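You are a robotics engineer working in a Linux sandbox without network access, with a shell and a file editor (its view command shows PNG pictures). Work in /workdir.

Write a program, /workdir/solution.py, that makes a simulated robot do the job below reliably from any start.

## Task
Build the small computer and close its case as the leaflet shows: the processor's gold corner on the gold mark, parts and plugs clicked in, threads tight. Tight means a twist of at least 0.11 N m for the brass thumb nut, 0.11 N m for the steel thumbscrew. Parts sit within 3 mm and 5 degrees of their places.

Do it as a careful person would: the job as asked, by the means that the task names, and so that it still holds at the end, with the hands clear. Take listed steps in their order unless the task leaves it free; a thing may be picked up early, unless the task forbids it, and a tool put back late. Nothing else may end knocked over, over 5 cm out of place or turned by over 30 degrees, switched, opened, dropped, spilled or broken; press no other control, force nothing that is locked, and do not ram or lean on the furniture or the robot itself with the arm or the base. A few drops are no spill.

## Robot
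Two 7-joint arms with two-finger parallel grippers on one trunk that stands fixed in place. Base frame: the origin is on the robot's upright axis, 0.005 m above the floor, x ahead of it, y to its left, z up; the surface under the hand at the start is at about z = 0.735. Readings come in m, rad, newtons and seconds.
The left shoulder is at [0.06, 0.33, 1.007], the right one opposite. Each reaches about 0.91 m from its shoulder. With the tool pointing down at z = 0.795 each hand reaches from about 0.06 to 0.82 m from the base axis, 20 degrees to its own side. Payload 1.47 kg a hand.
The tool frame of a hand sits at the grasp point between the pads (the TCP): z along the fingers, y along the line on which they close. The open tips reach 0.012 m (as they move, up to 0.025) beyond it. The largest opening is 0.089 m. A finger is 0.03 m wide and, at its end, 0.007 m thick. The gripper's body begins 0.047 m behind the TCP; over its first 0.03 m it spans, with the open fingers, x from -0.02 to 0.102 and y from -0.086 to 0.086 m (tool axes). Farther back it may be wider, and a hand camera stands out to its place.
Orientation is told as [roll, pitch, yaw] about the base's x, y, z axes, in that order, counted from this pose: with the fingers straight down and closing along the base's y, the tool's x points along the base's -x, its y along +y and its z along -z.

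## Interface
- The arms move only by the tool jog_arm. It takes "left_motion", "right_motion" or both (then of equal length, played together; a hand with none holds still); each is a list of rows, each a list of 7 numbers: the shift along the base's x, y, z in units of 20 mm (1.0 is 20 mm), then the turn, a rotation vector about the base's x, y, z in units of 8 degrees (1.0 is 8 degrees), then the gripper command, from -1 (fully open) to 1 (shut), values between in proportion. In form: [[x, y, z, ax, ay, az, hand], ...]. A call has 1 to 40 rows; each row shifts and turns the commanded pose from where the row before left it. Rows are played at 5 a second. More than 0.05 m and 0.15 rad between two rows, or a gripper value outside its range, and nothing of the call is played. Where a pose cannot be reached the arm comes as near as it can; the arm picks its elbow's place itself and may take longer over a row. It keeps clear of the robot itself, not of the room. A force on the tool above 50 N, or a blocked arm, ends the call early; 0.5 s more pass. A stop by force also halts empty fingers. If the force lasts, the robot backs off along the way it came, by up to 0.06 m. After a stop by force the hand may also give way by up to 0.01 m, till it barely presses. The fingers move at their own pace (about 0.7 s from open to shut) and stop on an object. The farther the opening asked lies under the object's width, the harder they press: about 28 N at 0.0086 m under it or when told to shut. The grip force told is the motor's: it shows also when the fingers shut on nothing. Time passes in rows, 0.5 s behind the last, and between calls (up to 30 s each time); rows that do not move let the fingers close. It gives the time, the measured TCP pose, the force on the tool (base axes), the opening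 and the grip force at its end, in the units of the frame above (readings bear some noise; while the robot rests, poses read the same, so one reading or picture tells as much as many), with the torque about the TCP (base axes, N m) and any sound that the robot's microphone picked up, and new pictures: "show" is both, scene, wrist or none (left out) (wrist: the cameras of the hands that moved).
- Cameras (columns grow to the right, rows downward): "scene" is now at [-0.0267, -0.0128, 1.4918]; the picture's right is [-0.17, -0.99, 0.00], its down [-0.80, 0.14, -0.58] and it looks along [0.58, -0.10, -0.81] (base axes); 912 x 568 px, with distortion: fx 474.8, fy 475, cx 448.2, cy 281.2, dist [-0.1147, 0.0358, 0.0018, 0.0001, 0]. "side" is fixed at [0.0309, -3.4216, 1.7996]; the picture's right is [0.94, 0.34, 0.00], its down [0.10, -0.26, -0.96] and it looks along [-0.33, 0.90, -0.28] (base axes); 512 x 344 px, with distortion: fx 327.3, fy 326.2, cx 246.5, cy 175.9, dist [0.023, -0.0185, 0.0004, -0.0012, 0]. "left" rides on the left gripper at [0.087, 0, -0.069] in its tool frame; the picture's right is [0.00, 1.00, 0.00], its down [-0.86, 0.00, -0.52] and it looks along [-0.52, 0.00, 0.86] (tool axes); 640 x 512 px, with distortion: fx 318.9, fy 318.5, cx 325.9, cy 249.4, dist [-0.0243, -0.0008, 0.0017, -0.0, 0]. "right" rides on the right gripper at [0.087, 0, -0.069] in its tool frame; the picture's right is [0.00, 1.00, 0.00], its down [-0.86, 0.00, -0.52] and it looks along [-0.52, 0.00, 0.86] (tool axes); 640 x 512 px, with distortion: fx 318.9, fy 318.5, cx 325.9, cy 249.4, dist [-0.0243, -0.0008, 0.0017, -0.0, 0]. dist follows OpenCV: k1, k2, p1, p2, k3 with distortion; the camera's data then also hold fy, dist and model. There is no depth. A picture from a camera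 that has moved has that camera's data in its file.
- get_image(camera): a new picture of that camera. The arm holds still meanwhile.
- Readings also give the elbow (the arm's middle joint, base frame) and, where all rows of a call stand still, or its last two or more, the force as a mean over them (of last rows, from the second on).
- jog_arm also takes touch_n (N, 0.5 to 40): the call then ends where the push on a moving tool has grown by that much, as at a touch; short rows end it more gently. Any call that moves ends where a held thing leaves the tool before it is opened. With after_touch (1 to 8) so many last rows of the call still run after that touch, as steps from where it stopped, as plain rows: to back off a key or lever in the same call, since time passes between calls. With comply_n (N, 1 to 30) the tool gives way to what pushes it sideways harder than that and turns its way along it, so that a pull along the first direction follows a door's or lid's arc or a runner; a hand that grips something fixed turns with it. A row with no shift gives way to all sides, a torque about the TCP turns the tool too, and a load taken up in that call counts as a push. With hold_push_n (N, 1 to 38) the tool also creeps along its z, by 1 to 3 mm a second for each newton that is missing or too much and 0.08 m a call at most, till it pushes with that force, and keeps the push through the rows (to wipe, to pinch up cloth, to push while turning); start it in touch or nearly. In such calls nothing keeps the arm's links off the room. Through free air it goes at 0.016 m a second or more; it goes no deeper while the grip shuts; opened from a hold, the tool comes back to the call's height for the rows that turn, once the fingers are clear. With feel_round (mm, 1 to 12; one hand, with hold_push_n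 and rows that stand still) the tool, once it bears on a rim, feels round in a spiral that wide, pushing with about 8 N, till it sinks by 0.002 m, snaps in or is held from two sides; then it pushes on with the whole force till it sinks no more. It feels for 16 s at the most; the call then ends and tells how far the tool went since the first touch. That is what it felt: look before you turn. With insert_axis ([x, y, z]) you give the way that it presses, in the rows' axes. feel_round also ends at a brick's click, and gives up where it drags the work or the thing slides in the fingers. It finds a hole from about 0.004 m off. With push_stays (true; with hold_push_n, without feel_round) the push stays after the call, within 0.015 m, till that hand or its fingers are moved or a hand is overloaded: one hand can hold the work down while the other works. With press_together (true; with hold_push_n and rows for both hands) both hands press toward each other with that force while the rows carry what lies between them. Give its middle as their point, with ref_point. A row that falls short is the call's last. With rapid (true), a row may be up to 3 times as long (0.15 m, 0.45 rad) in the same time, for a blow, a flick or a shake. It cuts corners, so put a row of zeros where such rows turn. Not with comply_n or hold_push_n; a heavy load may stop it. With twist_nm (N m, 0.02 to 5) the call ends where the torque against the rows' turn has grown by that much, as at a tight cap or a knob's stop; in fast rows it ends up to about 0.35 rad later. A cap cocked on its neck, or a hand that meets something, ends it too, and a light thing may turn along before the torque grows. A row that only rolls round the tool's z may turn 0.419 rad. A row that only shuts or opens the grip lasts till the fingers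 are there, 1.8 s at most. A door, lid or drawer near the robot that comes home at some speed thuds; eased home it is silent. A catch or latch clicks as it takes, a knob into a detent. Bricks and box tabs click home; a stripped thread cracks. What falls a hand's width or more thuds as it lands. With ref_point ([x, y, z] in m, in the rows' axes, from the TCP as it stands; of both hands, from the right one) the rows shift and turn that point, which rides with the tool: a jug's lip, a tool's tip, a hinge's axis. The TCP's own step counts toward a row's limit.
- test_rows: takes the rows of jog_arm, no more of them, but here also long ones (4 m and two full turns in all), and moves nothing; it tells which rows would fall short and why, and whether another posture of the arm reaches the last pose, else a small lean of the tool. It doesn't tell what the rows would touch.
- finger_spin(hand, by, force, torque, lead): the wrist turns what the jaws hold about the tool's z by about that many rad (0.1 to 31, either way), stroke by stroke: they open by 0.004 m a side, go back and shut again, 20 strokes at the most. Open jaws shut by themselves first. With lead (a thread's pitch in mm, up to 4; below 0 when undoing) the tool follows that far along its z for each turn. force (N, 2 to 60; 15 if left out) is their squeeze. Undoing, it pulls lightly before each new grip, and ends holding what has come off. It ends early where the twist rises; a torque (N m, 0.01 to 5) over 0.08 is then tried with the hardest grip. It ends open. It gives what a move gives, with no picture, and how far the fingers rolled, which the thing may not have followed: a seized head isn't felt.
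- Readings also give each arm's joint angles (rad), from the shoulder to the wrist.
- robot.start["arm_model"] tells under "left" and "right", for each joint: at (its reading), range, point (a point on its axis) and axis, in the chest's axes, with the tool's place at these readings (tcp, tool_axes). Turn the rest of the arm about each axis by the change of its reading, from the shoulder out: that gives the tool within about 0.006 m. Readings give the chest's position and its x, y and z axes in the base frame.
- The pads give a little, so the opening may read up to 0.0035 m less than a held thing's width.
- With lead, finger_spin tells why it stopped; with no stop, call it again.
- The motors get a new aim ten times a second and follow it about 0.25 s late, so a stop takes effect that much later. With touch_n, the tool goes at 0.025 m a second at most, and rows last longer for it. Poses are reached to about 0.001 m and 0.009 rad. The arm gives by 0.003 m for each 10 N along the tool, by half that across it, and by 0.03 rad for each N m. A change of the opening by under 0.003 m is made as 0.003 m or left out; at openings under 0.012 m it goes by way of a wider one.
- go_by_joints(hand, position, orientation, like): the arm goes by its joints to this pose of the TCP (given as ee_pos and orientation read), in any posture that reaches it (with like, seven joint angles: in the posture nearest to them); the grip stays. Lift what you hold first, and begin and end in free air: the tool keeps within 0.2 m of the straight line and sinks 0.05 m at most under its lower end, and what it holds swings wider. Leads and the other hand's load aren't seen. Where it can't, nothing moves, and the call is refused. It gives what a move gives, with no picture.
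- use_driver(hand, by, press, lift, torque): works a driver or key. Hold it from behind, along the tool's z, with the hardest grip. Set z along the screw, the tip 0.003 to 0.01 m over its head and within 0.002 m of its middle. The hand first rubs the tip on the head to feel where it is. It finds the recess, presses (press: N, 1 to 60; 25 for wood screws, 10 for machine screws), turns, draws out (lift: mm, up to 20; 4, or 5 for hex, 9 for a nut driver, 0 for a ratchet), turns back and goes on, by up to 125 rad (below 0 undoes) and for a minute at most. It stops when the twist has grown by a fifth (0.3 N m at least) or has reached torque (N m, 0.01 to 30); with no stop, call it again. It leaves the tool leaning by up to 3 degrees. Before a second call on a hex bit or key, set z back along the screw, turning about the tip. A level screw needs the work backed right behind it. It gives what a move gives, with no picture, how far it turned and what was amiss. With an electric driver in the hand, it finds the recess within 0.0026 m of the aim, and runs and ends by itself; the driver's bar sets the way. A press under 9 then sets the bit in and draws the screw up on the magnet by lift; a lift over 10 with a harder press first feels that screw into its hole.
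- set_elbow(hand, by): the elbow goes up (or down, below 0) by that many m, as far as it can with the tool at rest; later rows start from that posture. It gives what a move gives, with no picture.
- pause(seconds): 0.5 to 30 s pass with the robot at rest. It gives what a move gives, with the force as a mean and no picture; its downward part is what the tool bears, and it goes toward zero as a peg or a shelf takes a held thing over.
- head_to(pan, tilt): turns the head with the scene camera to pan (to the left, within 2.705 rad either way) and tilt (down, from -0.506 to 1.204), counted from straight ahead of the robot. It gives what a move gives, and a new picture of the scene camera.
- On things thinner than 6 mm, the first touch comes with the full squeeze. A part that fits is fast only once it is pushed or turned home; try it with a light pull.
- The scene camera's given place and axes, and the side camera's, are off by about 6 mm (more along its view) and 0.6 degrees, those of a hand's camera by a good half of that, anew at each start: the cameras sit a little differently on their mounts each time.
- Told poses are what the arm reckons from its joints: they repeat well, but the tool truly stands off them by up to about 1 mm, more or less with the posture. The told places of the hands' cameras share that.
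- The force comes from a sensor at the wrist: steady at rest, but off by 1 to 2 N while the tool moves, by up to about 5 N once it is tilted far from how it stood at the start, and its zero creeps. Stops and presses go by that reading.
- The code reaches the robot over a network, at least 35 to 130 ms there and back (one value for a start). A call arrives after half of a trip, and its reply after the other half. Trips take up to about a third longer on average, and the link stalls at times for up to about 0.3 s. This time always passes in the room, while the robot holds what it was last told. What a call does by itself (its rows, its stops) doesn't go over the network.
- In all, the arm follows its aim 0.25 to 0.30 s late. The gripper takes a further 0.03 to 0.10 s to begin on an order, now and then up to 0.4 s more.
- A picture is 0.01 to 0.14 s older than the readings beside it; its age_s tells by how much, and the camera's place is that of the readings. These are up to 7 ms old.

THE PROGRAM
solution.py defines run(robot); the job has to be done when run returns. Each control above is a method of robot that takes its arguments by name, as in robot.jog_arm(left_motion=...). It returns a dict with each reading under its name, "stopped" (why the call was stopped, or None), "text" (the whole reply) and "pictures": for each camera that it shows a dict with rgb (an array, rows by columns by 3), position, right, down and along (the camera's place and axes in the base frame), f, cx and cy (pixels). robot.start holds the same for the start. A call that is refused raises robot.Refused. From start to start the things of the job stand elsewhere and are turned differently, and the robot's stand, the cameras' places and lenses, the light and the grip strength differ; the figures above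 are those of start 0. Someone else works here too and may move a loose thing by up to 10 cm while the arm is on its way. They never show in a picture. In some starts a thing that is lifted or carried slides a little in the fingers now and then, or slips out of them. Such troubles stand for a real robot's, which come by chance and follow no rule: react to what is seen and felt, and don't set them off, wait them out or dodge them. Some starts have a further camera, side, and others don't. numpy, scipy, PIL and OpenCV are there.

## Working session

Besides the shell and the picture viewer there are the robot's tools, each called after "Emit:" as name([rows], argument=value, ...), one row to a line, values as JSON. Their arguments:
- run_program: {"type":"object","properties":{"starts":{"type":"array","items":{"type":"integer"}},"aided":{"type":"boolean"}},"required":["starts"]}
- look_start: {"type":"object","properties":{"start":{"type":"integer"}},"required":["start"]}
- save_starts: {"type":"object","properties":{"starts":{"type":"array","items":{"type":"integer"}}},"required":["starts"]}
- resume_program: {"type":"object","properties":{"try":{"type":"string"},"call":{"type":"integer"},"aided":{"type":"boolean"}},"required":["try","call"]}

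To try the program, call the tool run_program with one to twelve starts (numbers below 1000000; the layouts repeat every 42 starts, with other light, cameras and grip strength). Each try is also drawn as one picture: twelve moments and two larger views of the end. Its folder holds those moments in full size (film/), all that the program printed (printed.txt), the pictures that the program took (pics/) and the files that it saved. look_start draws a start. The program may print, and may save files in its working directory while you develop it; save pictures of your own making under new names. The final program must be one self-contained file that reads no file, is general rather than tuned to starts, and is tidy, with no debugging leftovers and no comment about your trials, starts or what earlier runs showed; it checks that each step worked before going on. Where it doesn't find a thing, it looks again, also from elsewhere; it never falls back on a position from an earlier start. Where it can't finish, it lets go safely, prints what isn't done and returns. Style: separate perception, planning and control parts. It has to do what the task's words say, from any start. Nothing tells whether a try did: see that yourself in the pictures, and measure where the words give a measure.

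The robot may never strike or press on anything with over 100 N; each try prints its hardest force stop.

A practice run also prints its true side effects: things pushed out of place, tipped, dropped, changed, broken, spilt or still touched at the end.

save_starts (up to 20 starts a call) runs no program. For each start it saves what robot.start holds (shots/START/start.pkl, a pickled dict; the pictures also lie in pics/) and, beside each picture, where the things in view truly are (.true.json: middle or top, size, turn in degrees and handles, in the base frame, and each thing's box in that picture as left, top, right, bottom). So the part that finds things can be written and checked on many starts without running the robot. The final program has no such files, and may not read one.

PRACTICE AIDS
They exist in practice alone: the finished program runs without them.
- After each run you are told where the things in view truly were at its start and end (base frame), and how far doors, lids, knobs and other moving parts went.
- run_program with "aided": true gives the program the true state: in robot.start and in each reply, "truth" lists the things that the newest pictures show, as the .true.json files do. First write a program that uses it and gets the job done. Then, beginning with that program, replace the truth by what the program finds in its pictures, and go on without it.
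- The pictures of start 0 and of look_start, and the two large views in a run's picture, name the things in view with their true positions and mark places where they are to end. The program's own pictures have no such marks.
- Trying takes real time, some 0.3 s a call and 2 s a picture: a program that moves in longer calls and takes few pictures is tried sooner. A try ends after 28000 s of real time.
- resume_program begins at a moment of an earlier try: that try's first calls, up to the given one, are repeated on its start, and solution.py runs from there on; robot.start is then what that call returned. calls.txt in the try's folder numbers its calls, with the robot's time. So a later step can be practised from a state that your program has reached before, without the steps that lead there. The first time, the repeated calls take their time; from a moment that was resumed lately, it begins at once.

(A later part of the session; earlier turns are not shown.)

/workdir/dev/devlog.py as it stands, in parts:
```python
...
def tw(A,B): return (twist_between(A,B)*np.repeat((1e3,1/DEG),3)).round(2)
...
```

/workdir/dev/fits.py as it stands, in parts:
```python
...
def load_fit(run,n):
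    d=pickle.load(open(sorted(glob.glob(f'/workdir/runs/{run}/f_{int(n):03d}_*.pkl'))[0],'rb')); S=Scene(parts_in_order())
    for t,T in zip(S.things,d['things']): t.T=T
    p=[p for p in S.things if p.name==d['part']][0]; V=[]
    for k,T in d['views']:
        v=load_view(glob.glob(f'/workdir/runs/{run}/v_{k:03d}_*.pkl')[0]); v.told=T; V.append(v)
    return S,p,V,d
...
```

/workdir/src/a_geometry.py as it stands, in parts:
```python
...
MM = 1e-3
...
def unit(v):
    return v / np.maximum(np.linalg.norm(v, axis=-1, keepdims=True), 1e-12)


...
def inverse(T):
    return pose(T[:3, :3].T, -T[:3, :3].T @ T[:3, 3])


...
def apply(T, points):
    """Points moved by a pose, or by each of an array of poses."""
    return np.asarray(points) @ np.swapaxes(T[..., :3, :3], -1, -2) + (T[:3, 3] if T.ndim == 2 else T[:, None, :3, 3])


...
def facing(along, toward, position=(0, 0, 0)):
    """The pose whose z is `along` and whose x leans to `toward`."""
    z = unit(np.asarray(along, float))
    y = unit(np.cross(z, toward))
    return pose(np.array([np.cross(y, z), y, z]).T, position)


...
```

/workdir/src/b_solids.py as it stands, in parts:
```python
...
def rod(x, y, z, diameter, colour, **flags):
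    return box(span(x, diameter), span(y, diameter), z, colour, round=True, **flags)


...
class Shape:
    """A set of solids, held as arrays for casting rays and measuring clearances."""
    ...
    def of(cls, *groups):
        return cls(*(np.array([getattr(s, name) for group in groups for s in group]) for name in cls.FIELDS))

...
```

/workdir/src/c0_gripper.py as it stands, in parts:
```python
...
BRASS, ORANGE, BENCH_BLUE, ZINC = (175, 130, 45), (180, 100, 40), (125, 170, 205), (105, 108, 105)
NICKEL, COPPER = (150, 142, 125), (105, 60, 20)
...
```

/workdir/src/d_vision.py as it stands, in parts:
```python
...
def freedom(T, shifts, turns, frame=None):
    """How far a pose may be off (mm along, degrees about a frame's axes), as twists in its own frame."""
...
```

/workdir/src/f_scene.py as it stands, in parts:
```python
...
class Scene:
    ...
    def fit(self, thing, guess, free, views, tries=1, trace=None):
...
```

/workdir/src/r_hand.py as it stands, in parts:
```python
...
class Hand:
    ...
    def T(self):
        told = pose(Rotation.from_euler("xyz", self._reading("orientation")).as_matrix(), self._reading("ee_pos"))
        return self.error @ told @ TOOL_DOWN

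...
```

View /tmp/m.png

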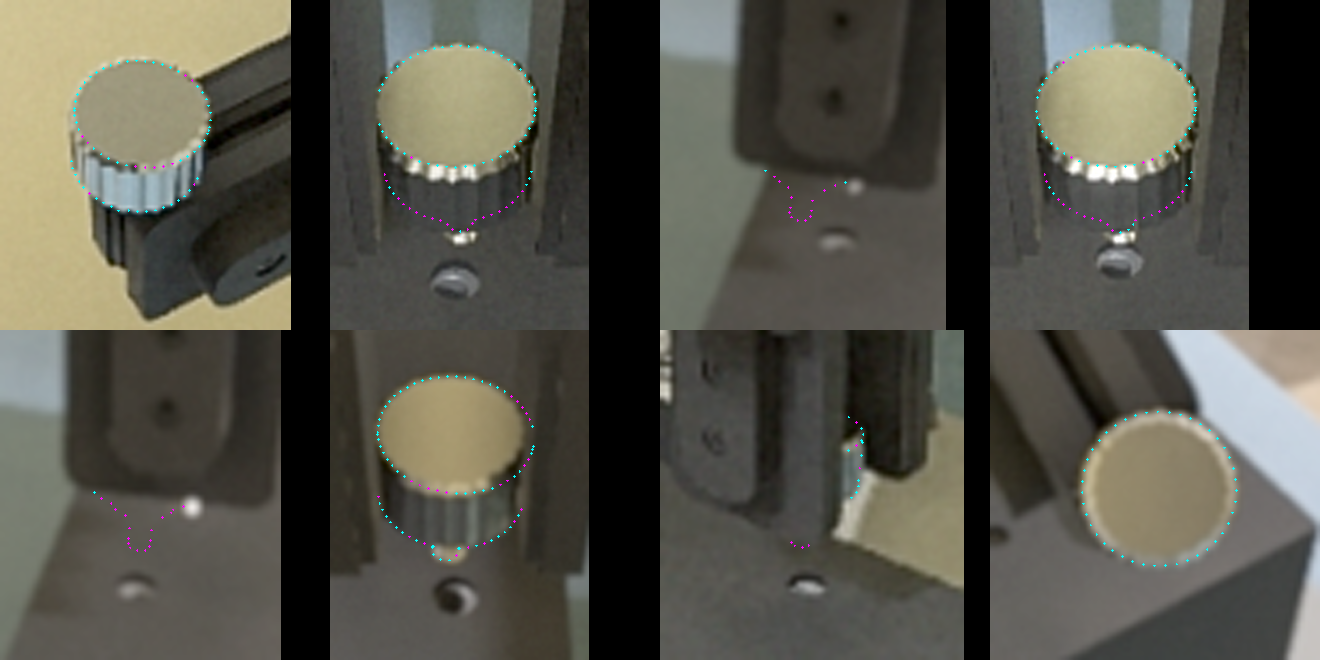

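```bash
cd /workdir; sed -n '/^def rod/,/^def well/p; /def outline/,/^    def [ci]/p' src/b_solids.py; cat > dev/t_round.py <<'P'
exec(open('/workdir/dev/fits.py').read())
log=lambda *a:None; note_fit=lambda *a:None
import re
def records(run,word):
    """(kind, run, n, felt z) of each noted fit of a part"""
    out=[]
    for d in sorted(glob.glob(f'/workdir/runs/{run}_start*')):
        L=open(d+'/log.txt').read().split('\n'); ns=sorted(int(os.path.basename(f).split('_')[1]) for f in glob.glob(d+f'/f_*{word}.pkl')); last=0; kind=None; open_=[]
        for i,l in enumerate(L):
            m=re.match(r' +#(\d+)',l)
            if m: last=int(m.group(1))
            if l.startswith('  pick'): kind='rest'
            elif "'touch_n': 14" in l: kind='giver'
            elif l.startswith('  hand over'): kind='taker'
            elif l.startswith('  watch'): kind='seat'; open_=[]
            elif l.startswith('  FELT'): kind='result'; felt=np.array(l.split('[')[1].strip(']').split(),float)
            elif l.startswith('  started'):
                for r in open_: r[3]=(felt,open_[-1][2])
            elif l.startswith('    follow') and word in l.split(' near')[0]:
                n=next((n for n in ns if n>last),None); out.append([kind,os.path.basename(d),n,None])
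                if kind=='seat': open_.append(out[-1]); kind='seat2'
                elif kind=='seat2': open_.append(out[-1])
                elif kind=='taker': kind='giver'
    return out
def loaded(r):
    S,p,V,d=load_fit(r[1],r[2]); return S,p,V,d
if __name__=='__main__' and sys.argv[0].endswith('t_round.py'):
    word=sys.argv[1]; R=[(r,*loaded(r)) for r in records('025',word) if r[0] in('result','rest','taker')]
    for cr,cz,D in eval(sys.argv[2]):
        top,low=(22,12) if word=='screw' else (48.8,38.6)
        body=[rod(0,0,(0,8.3),3.5,NICKEL),rod(0,0,(8.3,12),10.5,NICKEL)] if word=='screw' else [rod(0,0,(0,38.6),8,BRASS)]; c=NICKEL if word=='screw' else BRASS
        sh=Shape.of(*body,rod(0,0,(low,top-cz),D,c),*([rod(0,0,(top-cz,top),18-2*cr,c)] if cz else []))
        res={}
        for r,S,p,V,d in R:
            p.shape=sh; g=d['guess']; v=V[0]; mid=apply(g,(0,0,top*MM-0.003)); fr=facing(unit(mid-v.eye),Z,mid)
            f=S.fit(p,g,freedom(g,(1.5,1.5,2.5),(1,1,1),fr),V,2); res.setdefault(r[0],[]).append((f.support,tw(fr,f.T@inverse(g)@fr)[2]))
        print(cr,cz,D,*('%s s%.3f d %.2f+-%.2f |'%(k,np.mean(a,0)[0],np.mean(a,0)[1],np.std(a,0)[1]) for k,a in res.items()))
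P
export OMP_NUM_THREADS=1; L="[(0,0,18),(0,0,17.5),(.5,.5,18),(.8,.8,18),(1,1,18),(.8,.8,17.6),(1,1,17.6),(.5,.8,17.6),(1.2,1,18)]"; (python3 dev/t_round.py screw "$L" > /tmp/a.out &  python3 dev/t_round.py nut "$L" > /tmp/b.out; wait); cat /tmp/a.out; echo; cat /tmp/b.out
```

```text
def rod(x, y, z, diameter, colour, **flags):
    return box(span(x, diameter), span(y, diameter), z, colour, round=True, **flags)


def well(x, y, z, wall, colour, **flags):
    def outline(self, eye, spacing):
        """Points on the edges of the sharp solids, spaced by an angle from the eye: place, tangent, solid."""
        points, tangents, owners = [], [], []
        for i in np.flatnonzero(self.sharp):
            half, seen_from = self.half[i], self.R[i].T @ (eye - self.centre[i])
            step = spacing * max(np.linalg.norm(seen_from), 0.08)
            along = [(np.arange(n) + 0.5) / n * 2 - 1 if n else np.zeros(0) for n in (2 * half / step + 0.3).astype(int)]
            if self.round[i]:
                angles = np.linspace(0, 2 * np.pi, max(8, int(2 * np.pi * half[0] / step)), endpoint=False)
                grazing = np.arctan2(seen_from[1], seen_from[0]) \
                    + np.array([-1, 1]) * np.arccos(min(1, half[0] / (np.hypot(*seen_from[:2]) + 1e-9)))
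                a = np.r_[angles, angles, np.repeat(grazing, len(along[2]))]
                p = np.c_[np.cos(a), np.sin(a), np.r_[np.repeat((-1, 1), len(angles)), along[2], along[2]]]
                t = np.where((np.abs(p[:, 2:]) == 1), p[:, [1, 0, 2]] * (-1, 1, 0), Z)
            else:
                axis = np.repeat(np.arange(3), [4 * len(a) for a in along])
                p = np.c_[np.repeat(np.concatenate(along), 4), np.tile(self.CORNERS[:4, 1:], (len(axis) // 4, 1))]
                p, t = np.take_along_axis(p, (np.arange(3) - axis[:, None]) % 3, 1), np.eye(3)[axis]
            points.append((p * half) @ self.R[i].T + self.centre[i])
            tangents.append(t @ self.R[i].T)
            owners.append(np.full(len(p), i))
        return np.concatenate(points), np.concatenate(tangents), np.concatenate(owners)

    def clearance(self, other, enough=0.03):
0 0 18 rest s0.544 d 1.25+-1.08 | taker s0.649 d 0.88+-2.08 | result s0.743 d 0.25+-1.26 |
0 0 17.5 rest s0.536 d -0.22+-1.25 | taker s0.647 d -0.92+-2.30 | result s0.740 d -2.94+-1.28 |
0.5 0.5 18 rest s0.522 d 0.08+-1.03 | taker s0.583 d -0.06+-2.12 | result s0.685 d -0.95+-1.56 |
0.8 0.8 18 rest s0.516 d -0.63+-0.96 | taker s0.585 d -0.51+-1.98 | result s0.589 d -0.67+-1.25 |
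1 1 18 rest s0.511 d -0.96+-1.09 | taker s0.574 d -1.01+-1.64 | result s0.611 d -0.56+-1.20 |
0.8 0.8 17.6 rest s0.515 d -1.65+-1.15 | taker s0.576 d -2.05+-2.25 | result s0.579 d -3.29+-1.72 |
1 1 17.6 rest s0.515 d -2.14+-1.23 | taker s0.568 d -2.41+-2.30 | result s0.586 d -3.10+-1.40 |
0.5 0.8 17.6 rest s0.523 d -1.04+-1.21 | taker s0.591 d -1.15+-2.08 | result s0.713 d -3.67+-1.15 |
1.2 1 18 rest s0.509 d -0.98+-1.25 | taker s0.576 d -1.28+-1.44 | result s0.640 d -0.61+-1.15 |

0 0 18 rest s0.705 d 1.96+-1.38 | taker s0.788 d 1.97+-1.59 | result s0.835 d 1.79+-1.89 |
0 0 17.5 rest s0.713 d 1.08+-1.12 | taker s0.793 d -0.14+-1.78 | result s0.850 d -0.92+-2.24 |
0.5 0.5 18 rest s0.705 d 1.48+-1.56 | taker s0.684 d 0.86+-1.48 | result s0.729 d 0.56+-1.78 |
0.8 0.8 18 rest s0.710 d 0.87+-1.46 | taker s0.695 d 0.14+-1.37 | result s0.710 d -0.07+-1.04 |
1 1 18 rest s0.710 d 0.28+-1.00 | taker s0.686 d -0.41+-1.37 | result s0.694 d -0.71+-0.88 |
0.8 0.8 17.6 rest s0.705 d 0.25+-1.04 | taker s0.691 d -1.57+-1.58 | result s0.713 d -2.32+-1.22 |
1 1 17.6 rest s0.704 d -0.23+-1.01 | taker s0.687 d -2.18+-1.65 | result s0.702 d -2.82+-1.05 |
0.5 0.8 17.6 rest s0.701 d 0.62+-1.05 | taker s0.693 d -0.82+-1.65 | result s0.767 d -1.29+-2.38 |
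1.2 1 18 rest s0.709 d 0.22+-1.09 | taker s0.675 d -0.38+-1.37 | result s0.678 d -0.80+-0.85 |
```

```bash
cd /workdir; wc -l src/*.py; cat build.sh; cat src/s_skills.py
```

```text
   117 src/a_geometry.py
   153 src/b_solids.py
    34 src/c0_gripper.py
   110 src/c1_shapes.py
   160 src/c2_parts.py
   212 src/d_vision.py
   169 src/e_detect.py
    86 src/ee_trace.py
   272 src/f_scene.py
    90 src/k_kinematics.py
   134 src/m_paths.py
   346 src/n_grasps.py
   167 src/r_hand.py
   632 src/s_skills.py
    28 src/t_job.py
  2710 total
#!/bin/bash
# usage: build.sh [dev-main.py] ; FINAL=1 strips #DEV lines
cd /workdir
python3 - "$@" <<'P'
import sys,glob,os
parts=[open(f).read().rstrip('\n') for f in sorted(glob.glob('src/*.py'))]
if os.environ.get('FINAL'):
    text='\n'.join(l for l in '\n\n\n'.join(parts).split('\n') if not l.endswith('#DEV'))+'\n'
else:
    text='\n\n\n'.join(parts+[open(f).read() for f in ['dev/devlog.py']+sys.argv[1:]])
open('solution.py','w').write(text); compile(text,'solution.py','exec')
P
ATTEMPTS = 16
LEEWAY = 1.8 * MM  # how well the height of a held part is known
TIGHT = 0.16       # N m
LEAD_PULL = 8      # N, the most that a plug may pull on its lead
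LEAST_STROKES, MOST_STROKES, STROKE_ANGLES = 6, 60, np.linspace(0, STROKE, 15)
CASE_GRIP, CASE_DRAW = pinch((-112, -25, 19), -Z, X, 2)[0], 0.037
BOARD_TOUCH = pinch((-78, 35, BOARD_TOP), -Z, Y, 0)[0]
CELL_ROLLS = [20 * DEG] * 22  # the round cell clicks in only one way up
WIDE_STATIONS = (-0.15, -0.5), (0.15, -0.17), (0.15, 0.17), (-0.15, 0.5)  # camera places, as shares of its height
CLOSE_STATIONS = (-0.1, -0.2), (-0.1, 0.2), (0.2, 0)


@dataclass
class Overview:
    """A hand's views of the bench from when a part still lay at a pose."""
    part: Part = None
    T: np.ndarray = None
    hand: Hand = None
    views: list = ()
    lifted: bool = False


class Builder:
    """The skills of the two hands. Each one checks its result and raises Failed if that is amiss."""

    def __init__(self, robot):
        readings = dict(robot.start)
        self.hands = [Hand(robot, side, readings) for side in ("left", "right")]
        self.scene = Scene(parts_in_order())
        self.planner = Planner(self.scene, self.hands)
        self.search_distances = itertools.cycle((0.38, 0.3, 0.5))
        self.overview, self.case_drawn = Overview(), False

    def look(self, hand):
        return hand.look(self.planner.partner(hand))

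    def look_at_case(self, *hands):
        """A view by each hand, with the arms' errors taken out by the look of the case."""
        for hand in hands:
            hand.correct(inverse(hand.error))
        views = [self.look(hand) for hand in hands]
        for hand, view, change in zip(hands, views, self.scene.anchor(views)):
            hand.correct(change)
            view.correct(change)
        return views

    def rise(self, hand):
        """Lifts a hand until it is clear of everything."""
        clear = self.planner.way_up(hand)
        if gap(clear, hand.aim)[0] > 0:
            hand.glide(clear, rest=0)

    def go(self, hand, *poses):
        """Brings a hand to the first pose from above, in a posture that suits the later ones too."""
        self.rise(hand)
        if not self.planner.partner(hand).part:
            self.park(self.planner.partner(hand))
        route = self.planner.route(hand, poses)
        if not route:
            self.park(hand)
            route = self.planner.route(hand, poses)
        if not route:
            self.planner.failures.append((hand, poses[:2][-1]))
            raise Failed(f"the {hand.side} arm has no free way")
        hand.swing(*route)
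        if gap(hand.aim, poses[0])[0] > 0.003:
            hand.glide(poses[0])

    def carry(self, hand, goal, then):
        """Takes the held part to a goal, from where the tool will go on through other poses."""
        self.park(self.planner.partner(hand))
        way = self.planner.carrying(hand.part, hand.part.T, goal)
        if not way:
            return self.go(hand, goal @ hand.grip.T, *then)
        hand.glide(*(T @ hand.grip.T for T in way), pace=0.08, **({} if hand.part.meeting is None else {"touch_n": LEAD_PULL}))

    def is_parked(self, hand):
        return gap(hand.T, self.planner.parking(hand))[0] < 0.03

    def park(self, hand):
        if not self.is_parked(hand):
            self.rise(hand)
            hand.swing(*self.planner.route(hand, [self.planner.parking(hand)]) or ())

    def prepare_to_view(self, hand):
        self.park(self.planner.partner(hand))
        self.rise(hand)
        hand.set_opening(0)

    def view_from(self, hand, target, sights):
        """A view from the first of some sights that the hand gets to, in a list that is empty if it gets to none."""
        self.rise(hand)
        route = self.planner.route_to_see(hand, target, sights)
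        hand.swing(*route)
        return [self.look(hand)] if route else []

    def view_from_above(self, hand, target, distance):
        sights = [(bearing(180, tilt), distance + further, [bearing(side)])
                  for further in (0, 0.06) for tilt in (0, 15, 30) for side in (0, -50, 50)]
        return self.view_from(hand, target, sights)

    def view_bench(self, hand, distance=0.45):
        """Views of the hand's half of the bench."""
        self.prepare_to_view(hand)
        inner, outer = (0.1, 0.4) if hand.side == "left" else (-0.16, -0.42)
        return [view for x, y in ((-0.17, outer), (0.14, outer), (0.19, inner), (-0.17, inner))
                for view in self.view_from_above(hand, apply(self.scene.case.T, (x, y, 0)), distance)]

    def view_case(self, hand):
        """Views of the case from all sides."""
        yaw, side, views = yaw_of(self.scene.case.T) / DEG, 1 if hand.side == "left" else -1, []
        for azimuth, tilt, toward in ((180, 30, 60), (90, 30, 0), (0, 15, 0), (-90, 15, -90), (150, 30, -135)):
            sights = [(bearing(yaw + side * azimuth, tilt * share), distance, [bearing(yaw + side * toward * share)])
                      for share in (1, 0.6) for distance in (0.27, 0.31, 0.35, 0.39)]
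            views += self.view_from(hand, apply(self.scene.case.T, (0, 0.02, 0.02)), sights)
        return views

    def view_under_hood(self, hand):
        """Views into the open side of the hood, while that stands on the bench."""
        T = self.scene.hood.T
        sights = [(bearing(yaw_of(T) / DEG, tilt), distance, [-Z, T[:3, 1], -T[:3, 1]]) for tilt in (55, 40) for distance in (0.32, 0.42)]
        return [view for y in (-0.09, 0.09) if not self.scene.hood.seated for view in self.view_from(hand, apply(T, (0.05, y, 0)), sights)]

    def view_touching(self, hand):
        """A view of the case while the finger tips touch its board: it ties the camera to the fingers."""
        T = self.scene.case.T @ BOARD_TOUCH.T
        self.go(hand, backward(T, 0.012), T)
        touched = hand.touch(-Z * 0.02, 2.5, 0.006)
        view = self.look(hand)
        view.touch = apply(hand.T, Z * tip_reach(0)) if touched else None
        return view

    def survey(self):
        """Finds the case, calibrates both cameras on it and finds everything else."""
        left, scene = self.hands[0], self.scene
        self.park(self.hands[1])
        left.set_opening(0)
        if not any(scene.find_case(self.view_from_above(left, np.array((x, y, BENCH_HEIGHT)), 0.45))
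                   for x, y in ((0.52, 0.05), (0.6, -0.05), (0.42, 0), (0.55, 0.15))):
            raise Failed("the case was not found")
        views = [view for hand in self.hands for view in self.view_bench(hand) + self.view_case(hand)]
        if not scene.calibrate(views, (7, 7, 8), (0.3, 0.3, 2)):
            raise Failed("the cameras could not be calibrated")
        if not scene.find_fixtures(views):
            views += [view for hand in self.hands for view in self.view_bench(hand, 0.55)]
            if not scene.find_fixtures(views):
                raise Failed("the hood or a holder was not found")
        scene.calibrate(views + [self.view_touching(hand) for hand in self.hands[::-1]], 1.5, 0.2)
        for part in sorted(scene.parts, key=lambda part: -np.prod(part.bounds.half)):
            if part.T is None:
                scene.find(part, views)
            elif part.shape is PROCESSOR:
                scene.orient(part, views)

    def view_round(self, point, height, stations=CLOSE_STATIONS, hand=None):
        """Views from stations above and round a place on the bench, by the nearer hand unless one is named."""
        hand = hand or self.hands[int(point[1] < 0)]
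        self.prepare_to_view(hand)
        return [view for place in point[:2] + height * np.array(stations)
                for view in self.view_from_above(hand, np.r_[place, self.scene.level], height)]

    def take_overview(self, hand, part):
        """Looks at the bench before a part is first lifted, so that the part can be traced if it falls."""
        last = self.overview
        if part is self.scene.hood:
            self.overview = Overview()
        elif last.part is not part or not last.lifted and np.any(np.greater(gap(last.T, part.T), (0.006, 0.2))):
            views = self.view_round((part.centre + self.scene.case.centre) / 2, 0.45, WIDE_STATIONS, hand)
            self.overview = Overview(part, part.T, hand, views)

    def find_in(self, part, views, trace=None):
        """Finds a part in some views, after a closer look if they leave a doubt; tells whether it was found."""
        merit = self.scene.find(part, views, trace)
        if LEAST_MERIT < merit < SURE_MERIT:
            merit = self.scene.find(part, views + self.view_round(part.centre, 0.24 + part.size), trace)
        return merit > LEAST_MERIT

    def track_down(self, part):
        """Looks for a part where the bench has changed since the overview; tells whether it was found."""
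        hand, pairs = self.overview.hand, []
        self.prepare_to_view(hand)
        for earlier in self.overview.views:
            route = self.planner.reach(hand).route(hand.joints, earlier.joints, hand.trail)
            if route:
                hand.swing(*route)
                pairs.append((self.look(hand), earlier))
        trace = Trace(part, self.overview.T, pairs, self.scene.bench.placed, self.scene.scenery(part))
        views = [view for view, _ in pairs] + [view for spot in trace.spots for view in self.view_round(spot, 0.28 + part.size)]
        note_trace(self, part, pairs, views)  #DEV
        return self.find_in(part, views, trace)

    def search(self, part, views=()):
        """Looks for a part that is not where it was thought to be: by its trace, round that place, then all over the bench."""
        part.home, part.origin = part.home or part.origin, None
        scene, views = self.scene, list(views)
        if self.overview.part is part and self.overview.lifted and self.track_down(part):
            return
        if part.T is not None:
            views += self.view_round(part.centre, 0.33 + part.size)
            if part is scene.hood and not part.home and scene.find_near(part, [flat_pose(*part.T[:2, 3], scene.level, yaw_of(part.T))], 90, views):
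                part.astray = False
                return
            if scene.find(part, views) > SURE_MERIT:
                return
        distance = next(self.search_distances)
        views += [view for hand in self.hands for view in self.view_bench(hand, distance) + self.view_under_hood(hand)]
        part.astray = not self.find_in(part, views)
        if part.astray:
            part.misses.clear()
            raise Failed(f"the {part.name} was not found")

    def confirm_neighbours(self, part):
        """Looks whether the loose parts beside a part lie where they were seen; those that do not are forgotten."""
        near = [other for other in self.scene.loose_parts() if other is not part and other.placed.distance(part.centre) < part.size + 0.03]
        views = near and self.view_round(part.centre, 0.28 + part.size)
        for other in near:
            if self.scene.follow_resting(other, views) < 0.35 or other.placed.clearance(part.placed) < -0.004:
                other.T = None
        return all(other.T is not None for other in near)

    def back_off(self, hand, part, reason):
        """Gives up a grasp, and notes that it failed."""
        self.planner.failures.append((hand, hand.aim))
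        part.misses.append(part.T)
        part.astray = True
        hand.jog([backward(hand.aim, APPROACH)], touch_n=7)
        raise Failed(reason)

    def grasp(self, stance, part):
        """Goes in along the fingers, shuts them and checks that they hold the part."""
        hand, T = stance.hand, stance.tool(part.T)
        hand.glide(stance.tool(part.T, 0.035), rest=0)
        for deeper in (0, 0.002):
            if hand.touch((stance.tool(part.T, -deeper) - hand.aim)[:3, 3], 6, 0.02) and gap(hand.T, T)[0] > 0.003:
                self.back_off(hand, part, "the fingers met something")
            hand.set_opening(0)
            if max(-0.004, MM - stance.grip.width) < hand.width - stance.grip.width < 0.002:
                break
            hand.set_opening(stance.opening)
        else:
            self.back_off(hand, part, "the fingers missed it")
        centred = twist_between(T, hand.T) * (1, 0, 1, 0, 1, 0)
        hand.part, hand.grip, hand.fumbles = part, Grip(twisted(stance.grip.T, centred), stance.grip.width), 0
        part.origin, part.home = part.home, None

    def lift(self, hand, height):
        """Lifts the held part with a light pull. If it does not come, it is on its thread already or else it is let go."""
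        part, low = hand.part, hand.aim
        part.engaged = False
        if hand.jog([shift(z=height) @ low], touch_n=14)["stopped"]:
            hand.jog([low], pace=0.03)
            part.engaged = part.pitch and self.scene.is_in_place(part, 0.008, 0.4)
            if not part.engaged:
                hand.let_go(min(hand.width + 0.008, WIDEST))
                self.back_off(hand, part, f"the {part.name} is caught")

    def pick(self, part, plan):
        """Picks a part up after a close look, in the stance that `plan` gives; tells that stance."""
        views = []
        for least_support, leeway in ((0.46, 0.004), (0.42, 0.004), (0, 0.006), (0, 0.012)):
            if part.T is None or part.astray:
                self.search(part, views)
            stance, planned = plan(), part.T
            if stance is None:
                part.astray = True
                part.misses.append(part.T)
                if not part.home and part is not self.scene.hood and self.confirm_neighbours(part):
                    self.drag(part)
                self.planner.graze = min(self.planner.graze + 0.5 * MM, 2 * MM)
                raise Failed(f"the fingers have no room to take the {part.name}")
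            hand, T = stance.hand, stance.tool(part.T)
            log("  pick", hand.side, [*part.grips, *part.spare_grips, stance.grip].index(stance.grip), "cost %.2f width %.1f open %.1f" % (stance.cost, stance.grip.width * 1e3, stance.opening * 1e3), pp(T))  #DEV
            self.take_overview(hand, part)
< truncated lines 303-388 >
                self.lay_down(stance.hand)

    def move_from_case(self, screw):
        """Sets a screw aside if it would be hard to get at beside the closed case."""
        planner, hood = self.planner, self.scene.hood
        now, later = (planner.picking_cost(screw, T) for T in (hood.T, self.scene.case.T @ hood.seat))
        if later > SET_ASIDE_COST + 1 and now <= later + 1 or later > max(CRAMPED_COST, now + 1):
            any_grip = dict.fromkeys(planner.costs_to_seat(screw), 0)
            self.set_aside(self.pick(screw, lambda: planner.picking(screw, any_grip)).hand)

    def make_room(self, part):
        """Clears the way to a part. Before the hood goes on, that is tried for the screws."""
        if part is not self.scene.hood:
            self.locate(self.scene.hood)
            self.locate(part)
            self.move_hood_from(part)
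        elif part.attempts < 0.7 * ATTEMPTS:
            for screw in self.scene.parts[-2:]:
                self.locate(screw)
                self.move_from_case(screw)

    def see_held(self, hand, views):
        """Finds how the part sits in the fingers, if the views show that; the cell mirrors its surroundings and cannot be told there."""
        if hand.part.shape is not CELL:
            self.scene.follow(hand.part, views, (1, 0.4, 1), (0.5, 2, 0.5), hand.T @ shift(z=0.015))
        if hand.part.shape is MEMORY and len(views) > 1:
            self.scene.orient(hand.part, views, 2)
        hand.grip = Grip(inverse(hand.part.T) @ hand.T, hand.grip.width)

    def hand_over(self, giver, costs):
        """Passes the held part to the other hand, or sets it aside if that cannot take it."""
        part, taker = giver.part, self.planner.partner(giver)
        self.see_held(giver, [self.look(giver)])
        takings = sorted(self.planner.takings(part, giver, giver.grip, costs), key=lambda taking: taking.cost)[:6]
        meetings = [(*self.planner.meeting(giver, taking), taking) for taking in takings]
        meeting, cost, taking = min(meetings, key=lambda option: option[1] + option[2].cost, default=(None, np.inf, None))
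        if not np.isfinite(cost):
            self.set_aside(giver)
            return self.planner.failures.append((giver, giver.aim))
        log("  hand over", (*part.grips, *part.spare_grips).index(taking.grip), "cost %.2f + %.2f" % (taking.cost, cost), pp(meeting @ giver.grip.T), pp(taking.tool(meeting)))  #DEV
        self.carry(giver, meeting, [meeting @ giver.grip.backed(APPROACH)])
        self.rise(taker)
        taker.set_opening(taking.opening)
        later = self.planner.carrying(part, part.T, self.scene.case.T @ part.seat)
        self.go(taker, taking.tool(part.T, 0.035) @ shift(z=-0.075), *map(taking.tool, [part.T, *later]))
        taker.glide(taking.tool(part.T, 0.035))
        if part.shape is not CELL:
            self.scene.follow(part, [self.look(taker)], 1.2, 1.5)
        self.grasp(taking, part)
        giver.let_go(min(giver.grip.width + GIVING_SLACK, WIDEST))
        giver.jog([backward(giver.aim, 2 * APPROACH)])
        if part.shape is PROCESSOR:
            self.scene.orient(part, [self.look(taker)])
            taker.grip = Grip(inverse(part.T) @ taker.T, taker.grip.width)

    def line_up(self, hand, place):
        """Brings the held part close over its place in the case, as both cameras see it."""
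        part, watcher = hand.part, self.planner.partner(hand)
        self.rise(watcher)
        watcher.set_opening(0)
        watcher.swing(*self.planner.route_to_watch(hand))
        log("  watch", "NOWATCH" * int(self.is_parked(watcher)))  #DEV
        for _ in range(3):
            self.see_held(hand, self.look_at_case(hand, watcher))
            error = twist_between(self.scene.case.T @ place, part.T)
            log("  over seat", tw(self.scene.case.T @ place, part.T))  #DEV
            if gap(self.scene.case.T @ place, part.T)[1] > 45 * DEG:
                raise Failed(f"the {part.name} is held the wrong way round")
            if np.hypot(*error[:2]) < 0.003 and np.linalg.norm(error[3:5]) < 3 * DEG:
                break
            hand.glide(shift(z=part.depth + HOVER) @ self.scene.case.T @ place @ hand.grip.T)
        hand.glide(shift(z=part.depth + 0.002) @ self.scene.case.T @ place @ hand.grip.T, pace=0.02, rest=2)

    def lower(self, hand, seat, zero):
        """Lowers the held part until it rests in its seat. Where it sticks it is wiggled ever wider; past the rim it is also pushed."""
        part, home = hand.part, seat @ hand.grip.T
        rim, floor = home[2, 3] + part.depth - LEEWAY, home[2, 3] + part.rest + part.drop + LEEWAY
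        lowest, free = np.inf, True
        for radius in np.array((0, 0.6, 1.2, 1.8, 2.6)) * MM:
            if radius:
                hand.wiggle(shift(z=(hand.T - home)[2, 3]) @ home, radius)
                free, lowest = hand.T[2, 3] < lowest - 0.8 * MM, min(lowest, hand.T[2, 3])
                log("  wiggled %.1f" % (radius * 1e3), tw(seat, part.T), hand._reading("moment"))  #DEV
                hand.ease()
            if free and lowest > floor:
                hand.touch(Z * ((home - hand.T)[2, 3] - 0.003), 3, 0.006 + part.depth / 20)
                lowest = min(lowest, hand.T[2, 3])
                log("  down?", tw(seat, part.T))  #DEV
            if part.clicks and lowest < rim + MM * bool(radius):
                lowest = min(lowest, self.press(hand, zero, home[2, 3] - 0.002, 22))
            if hand.clicked or lowest < floor and (radius > MM or lowest < rim and part.meeting is None and part.shape is not SCREW):
                return
        hand.glide(shift(z=part.depth + HOVER) @ home, pace=0.03)
        raise Failed(f"the {part.name} did not go into its seat")

    def press(self, hand, zero, floor, most):
        """Presses down, harder step by step, until there is a click or the tool has sunk to a height; tells how low it got."""
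        force = 7
        while force <= most and not hand.clicked and hand.T[2, 3] > floor:
            before = hand.T[2, 3]
            hand.bear_down(force, zero)
            log("    pressed", force, hand.force - zero, hand._reading("moment"), "sank %.1f" % ((before - hand.T[2, 3]) * 1e3), "over floor %.1f" % ((hand.T[2, 3] - floor) * 1e3), hand.clicked)  #DEV
            force += 5 * (hand.T[2, 3] > before - 1.2 * MM)
        lowest = hand.T[2, 3]
        hand.ease()
        return lowest

    def roll(self, hand, seat, angle):
        """Turns the cell by an angle in its holder."""
        middle = seat @ shift(*hand.part.middle)
        upright = min((seat @ grip.T for grip in hand.part.grips[2:]), key=lambda T: gap(T, hand.T)[1])
        back, forth = (middle @ turn(X * side * angle / 2) @ inverse(middle) @ upright for side in (-1, 1))
        hand.set_opening(0.012)
        hand.glide(back, rest=0)
        if not hand.clicked:
            hand.set_opening(0)
            hand.glide(shift(z=0.004) @ back, shift(z=0.004) @ forth)

    def click_in(self, hand, seat, zero):
        """Presses the held part home and tells whether it clicked. If not, it must rest squarely and be fit for a press on its top."""
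        part = hand.part
        for angle in itertools.takewhile(lambda _: not hand.clicked, [0] + CELL_ROLLS * (part.shape is CELL)):
            if angle:
                self.roll(hand, seat, angle)
            self.press(hand, zero, hand.T[2, 3] - 0.006, part.most)
        if not hand.clicked:
            part.T = resting = shift(z=part.rest) @ seat
            self.see_held(hand, [self.look(each) for each in self.hands])
            if not part.presses or np.any(np.greater(gap(resting, part.T), (0.0025, 3.5 * DEG))):
                hand.touch(Z * part.depth, 5, 0.01)
                hand.ease()
                if not hand.clicked:
                    raise Failed(f"the {part.name} did not click in")
        return hand.clicked

    def withdraw(self, hand, part):
        """Lifts the opened fingers off a part. A plug's lead may hang on them, so they first slide out from under it."""
        if part.meeting is None:
            return hand.glide(shift(z=0.04) @ hand.aim, pace=0.05)
        low = hand.aim
        for x, y in ((-20, 0), (-35, 0), (-35, -6), (10, 0), (-45, 0)):
            hand.jog([shift(*self.scene.case.T[:3, :3] @ (x, y, 3) * MM) @ low], touch_n=7)
            if not hand.touch(Z * 0.06, 4, 0.025):
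                return
            hand.jog([shift(z=low[2, 3] - hand.aim[2, 3]) @ hand.aim], touch_n=7)
        raise Stuck("the lead is caught on the fingers")

    def press_home(self, part):
        """Clicks in a part that rests in its seat, with the finger tips on its top; tells whether it clicked."""
        stance = self.planner.pressing(part)
        if stance is None:
            return False
        hand, T = stance.hand, stance.tool(self.scene.case.T @ part.seat)
        self.rise(hand)
        hand.set_opening(stance.grip.width)
        self.go(hand, shift(z=0.012) @ T, T)
        zero, hand.clicked = hand.force, False
        hand.touch(-Z * 0.015, 3, 0.01)
        log("  top at", tw(T, hand.T))  #DEV
        if (hand.T - T)[2, 3] < part.rest + 2 * LEEWAY:
            self.press(hand, zero, hand.T[2, 3] - 0.007, part.most)
        hand.glide(shift(z=0.03) @ hand.aim, pace=0.05)
        return hand.clicked

    def start_thread(self, hand):
        """Turns the held part onto its thread, and tries with a light pull whether that holds it."""
        hand.jog([hand.loaded(hand.part.T @ turn(-Z * angle) @ hand.grip.T, 3 * Z) for angle in STROKE_ANGLES])
        hand.ease()
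        low = hand.aim
        if not hand.touch(Z * 0.008, 4, 0.01):
            raise Failed(f"the {hand.part.name} did not take its thread")
        hand.jog([low], pace=0.03)

    def screw_down(self, hand, seat):
        """Starts the thread, then turns stroke by stroke with a new grip on its axis; tells whether it ran down and ended tight."""
        part = hand.part
        self.park(self.planner.partner(hand))
        self.start_thread(hand)
        log("  started", tw(seat, part.T))  #DEV
        axes = [facing(seat[:3, 2], side * hand.T[:3, 0], seat[:3, 3]) for side in (1, -1)]
        axis, grip = min(itertools.product(axes, part.grips), key=lambda pair: gap(pair[0] @ pair[1].T, hand.T)[1] + 0.01 * pair[1].cost)
        arc, stops = [axis @ turn(Z * angle) @ grip.T for angle in STROKE_ANGLES], []
        log("  centre by", tw(hand.T, arc[0]))  #DEV
        while len(stops) < MOST_STROKES and stops[-2:] != [True, True]:
            hand.set_opening(grip.width + 0.008)
            hand.glide(*(T for T in arc if gap(T, arc[-1])[1] < gap(hand.T, arc[-1])[1]), rest=0)
            hand.set_opening(0)
            m0 = hand._reading("moment")  #DEV
            stops.append(hand.jog(arc[-2::-1], rest=0, twist_nm=TIGHT)["short"])
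            log("  stroke", len(stops), stops[-1], "turned %.2f" % gap(hand.T, arc[-1])[1], "F", hand.force, "M", m0, hand._reading("moment") - m0)  #DEV
        hand.let_go(grip.width + 0.008)
        return LEAST_STROKES * (not part.engaged) < len(stops) < MOST_STROKES

    def check_seat(self, part, place):
        """Whether a part that was let go is seen to lie in its place."""
        views = self.look_at_case(*(hand for hand in self.hands if not self.is_parked(hand)))
        part.T = self.scene.case.T @ place
        support = self.scene.follow(part, views, 1, 1)
        if part.shape is PROCESSOR:
            self.scene.orient(part, views)
        log("  RESULT", part.name, tw(self.scene.case.T @ place, part.T))  #DEV
        return support > 0.4 and self.scene.is_in_place(part)

    def put_in(self, stance):
        """Sets the held part into its seat, fastens it there and checks that."""
        hand, part, case = stance.hand, stance.hand.part, self.scene.case
        place = part.seat @ stance.twin
        log("  seat", "cost %.2f open %.1f" % (stance.cost, stance.opening * 1e3), pp(case.T @ place @ hand.grip.T))  #DEV
        if not part.engaged:
            self.carry(hand, shift(z=part.depth + HOVER) @ case.T @ place, [stance.tool(case.T @ part.seat), *stance.later])
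            self.line_up(hand, place)
        seat, zero, hand.clicked, part.origin = case.T @ place, hand.force, False, ("case", shift(z=part.rest / 2) @ place)
        if not part.engaged:
            self.lower(hand, seat, zero)
        log("  FELT", part.name, tw(seat, part.T))  #DEV
        part.seated = self.screw_down(hand, seat) if part.pitch else part.clicks and self.click_in(hand, seat, zero)
        hand.let_go(min(stance.opening, hand.grip.width + 0.012))
        self.withdraw(hand, part)
        in_place = self.check_seat(part, place)
        if not part.rest:
            part.seated = in_place
        elif part.clicks and not hand.clicked:
            part.seated = False
            part.seated = self.press_home(part)
        if not part.seated:
            part.astray = True
            raise Failed(f"the {part.name} is not fast in its seat")
        self.park(self.planner.partner(hand))

    def take_stock(self, part):
        """Makes sure of what the hands hold after a failure, and of where a part is."""
        for hand in self.hands:
            if hand.part:
                hand.fumbles += 1
                hand.set_opening(0)
                self.lift(hand, 0.01)
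            if hand.part and (hand.part is not part or hand.fumbles > (2 if self.planner.is_free(part) else ATTEMPTS)):
                self.set_aside(hand)
        if any(hand.part for hand in self.hands):
            part.astray = False
        elif not part.seated and (part.T is None or part.astray):
            self.search(part)
            part.seated = not part.rest and self.scene.is_in_place(part)

    def bring_in(self, part):
        """Takes a part to its seat, from where it lies or from the hand that has it."""
        if not any(hand.part for hand in self.hands):
            self.make_room(part)
        costs = self.planner.costs_to_seat(part)
        for _ in range(5):
            hand = next((hand for hand in self.hands if hand.part), None) or self.pick(part, lambda: self.planner.picking(part, costs)).hand
            stance = self.planner.seating(part, hand, hand.grip)
            if stance:
                return self.put_in(stance)
            self.hand_over(hand, costs)
        raise Failed(f"no grip was found that can seat the {part.name}")

    def install(self, part):
        part.attempts += 1
        self.take_stock(part)
        if not part.seated:
            self.bring_in(part)
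        part.home, part.astray = ("case", self.scene.nearest_place(part)), False
        self.scene.move(self.scene.case, self.scene.case.T)
        self.planner.failures.clear()

    def stand_clear(self):
        """Lays down whatever is still held and takes both hands away."""
        for hand in self.hands:
            if hand.part:
                self.set_aside(hand)
        for hand in self.hands:
            self.park(hand)
```

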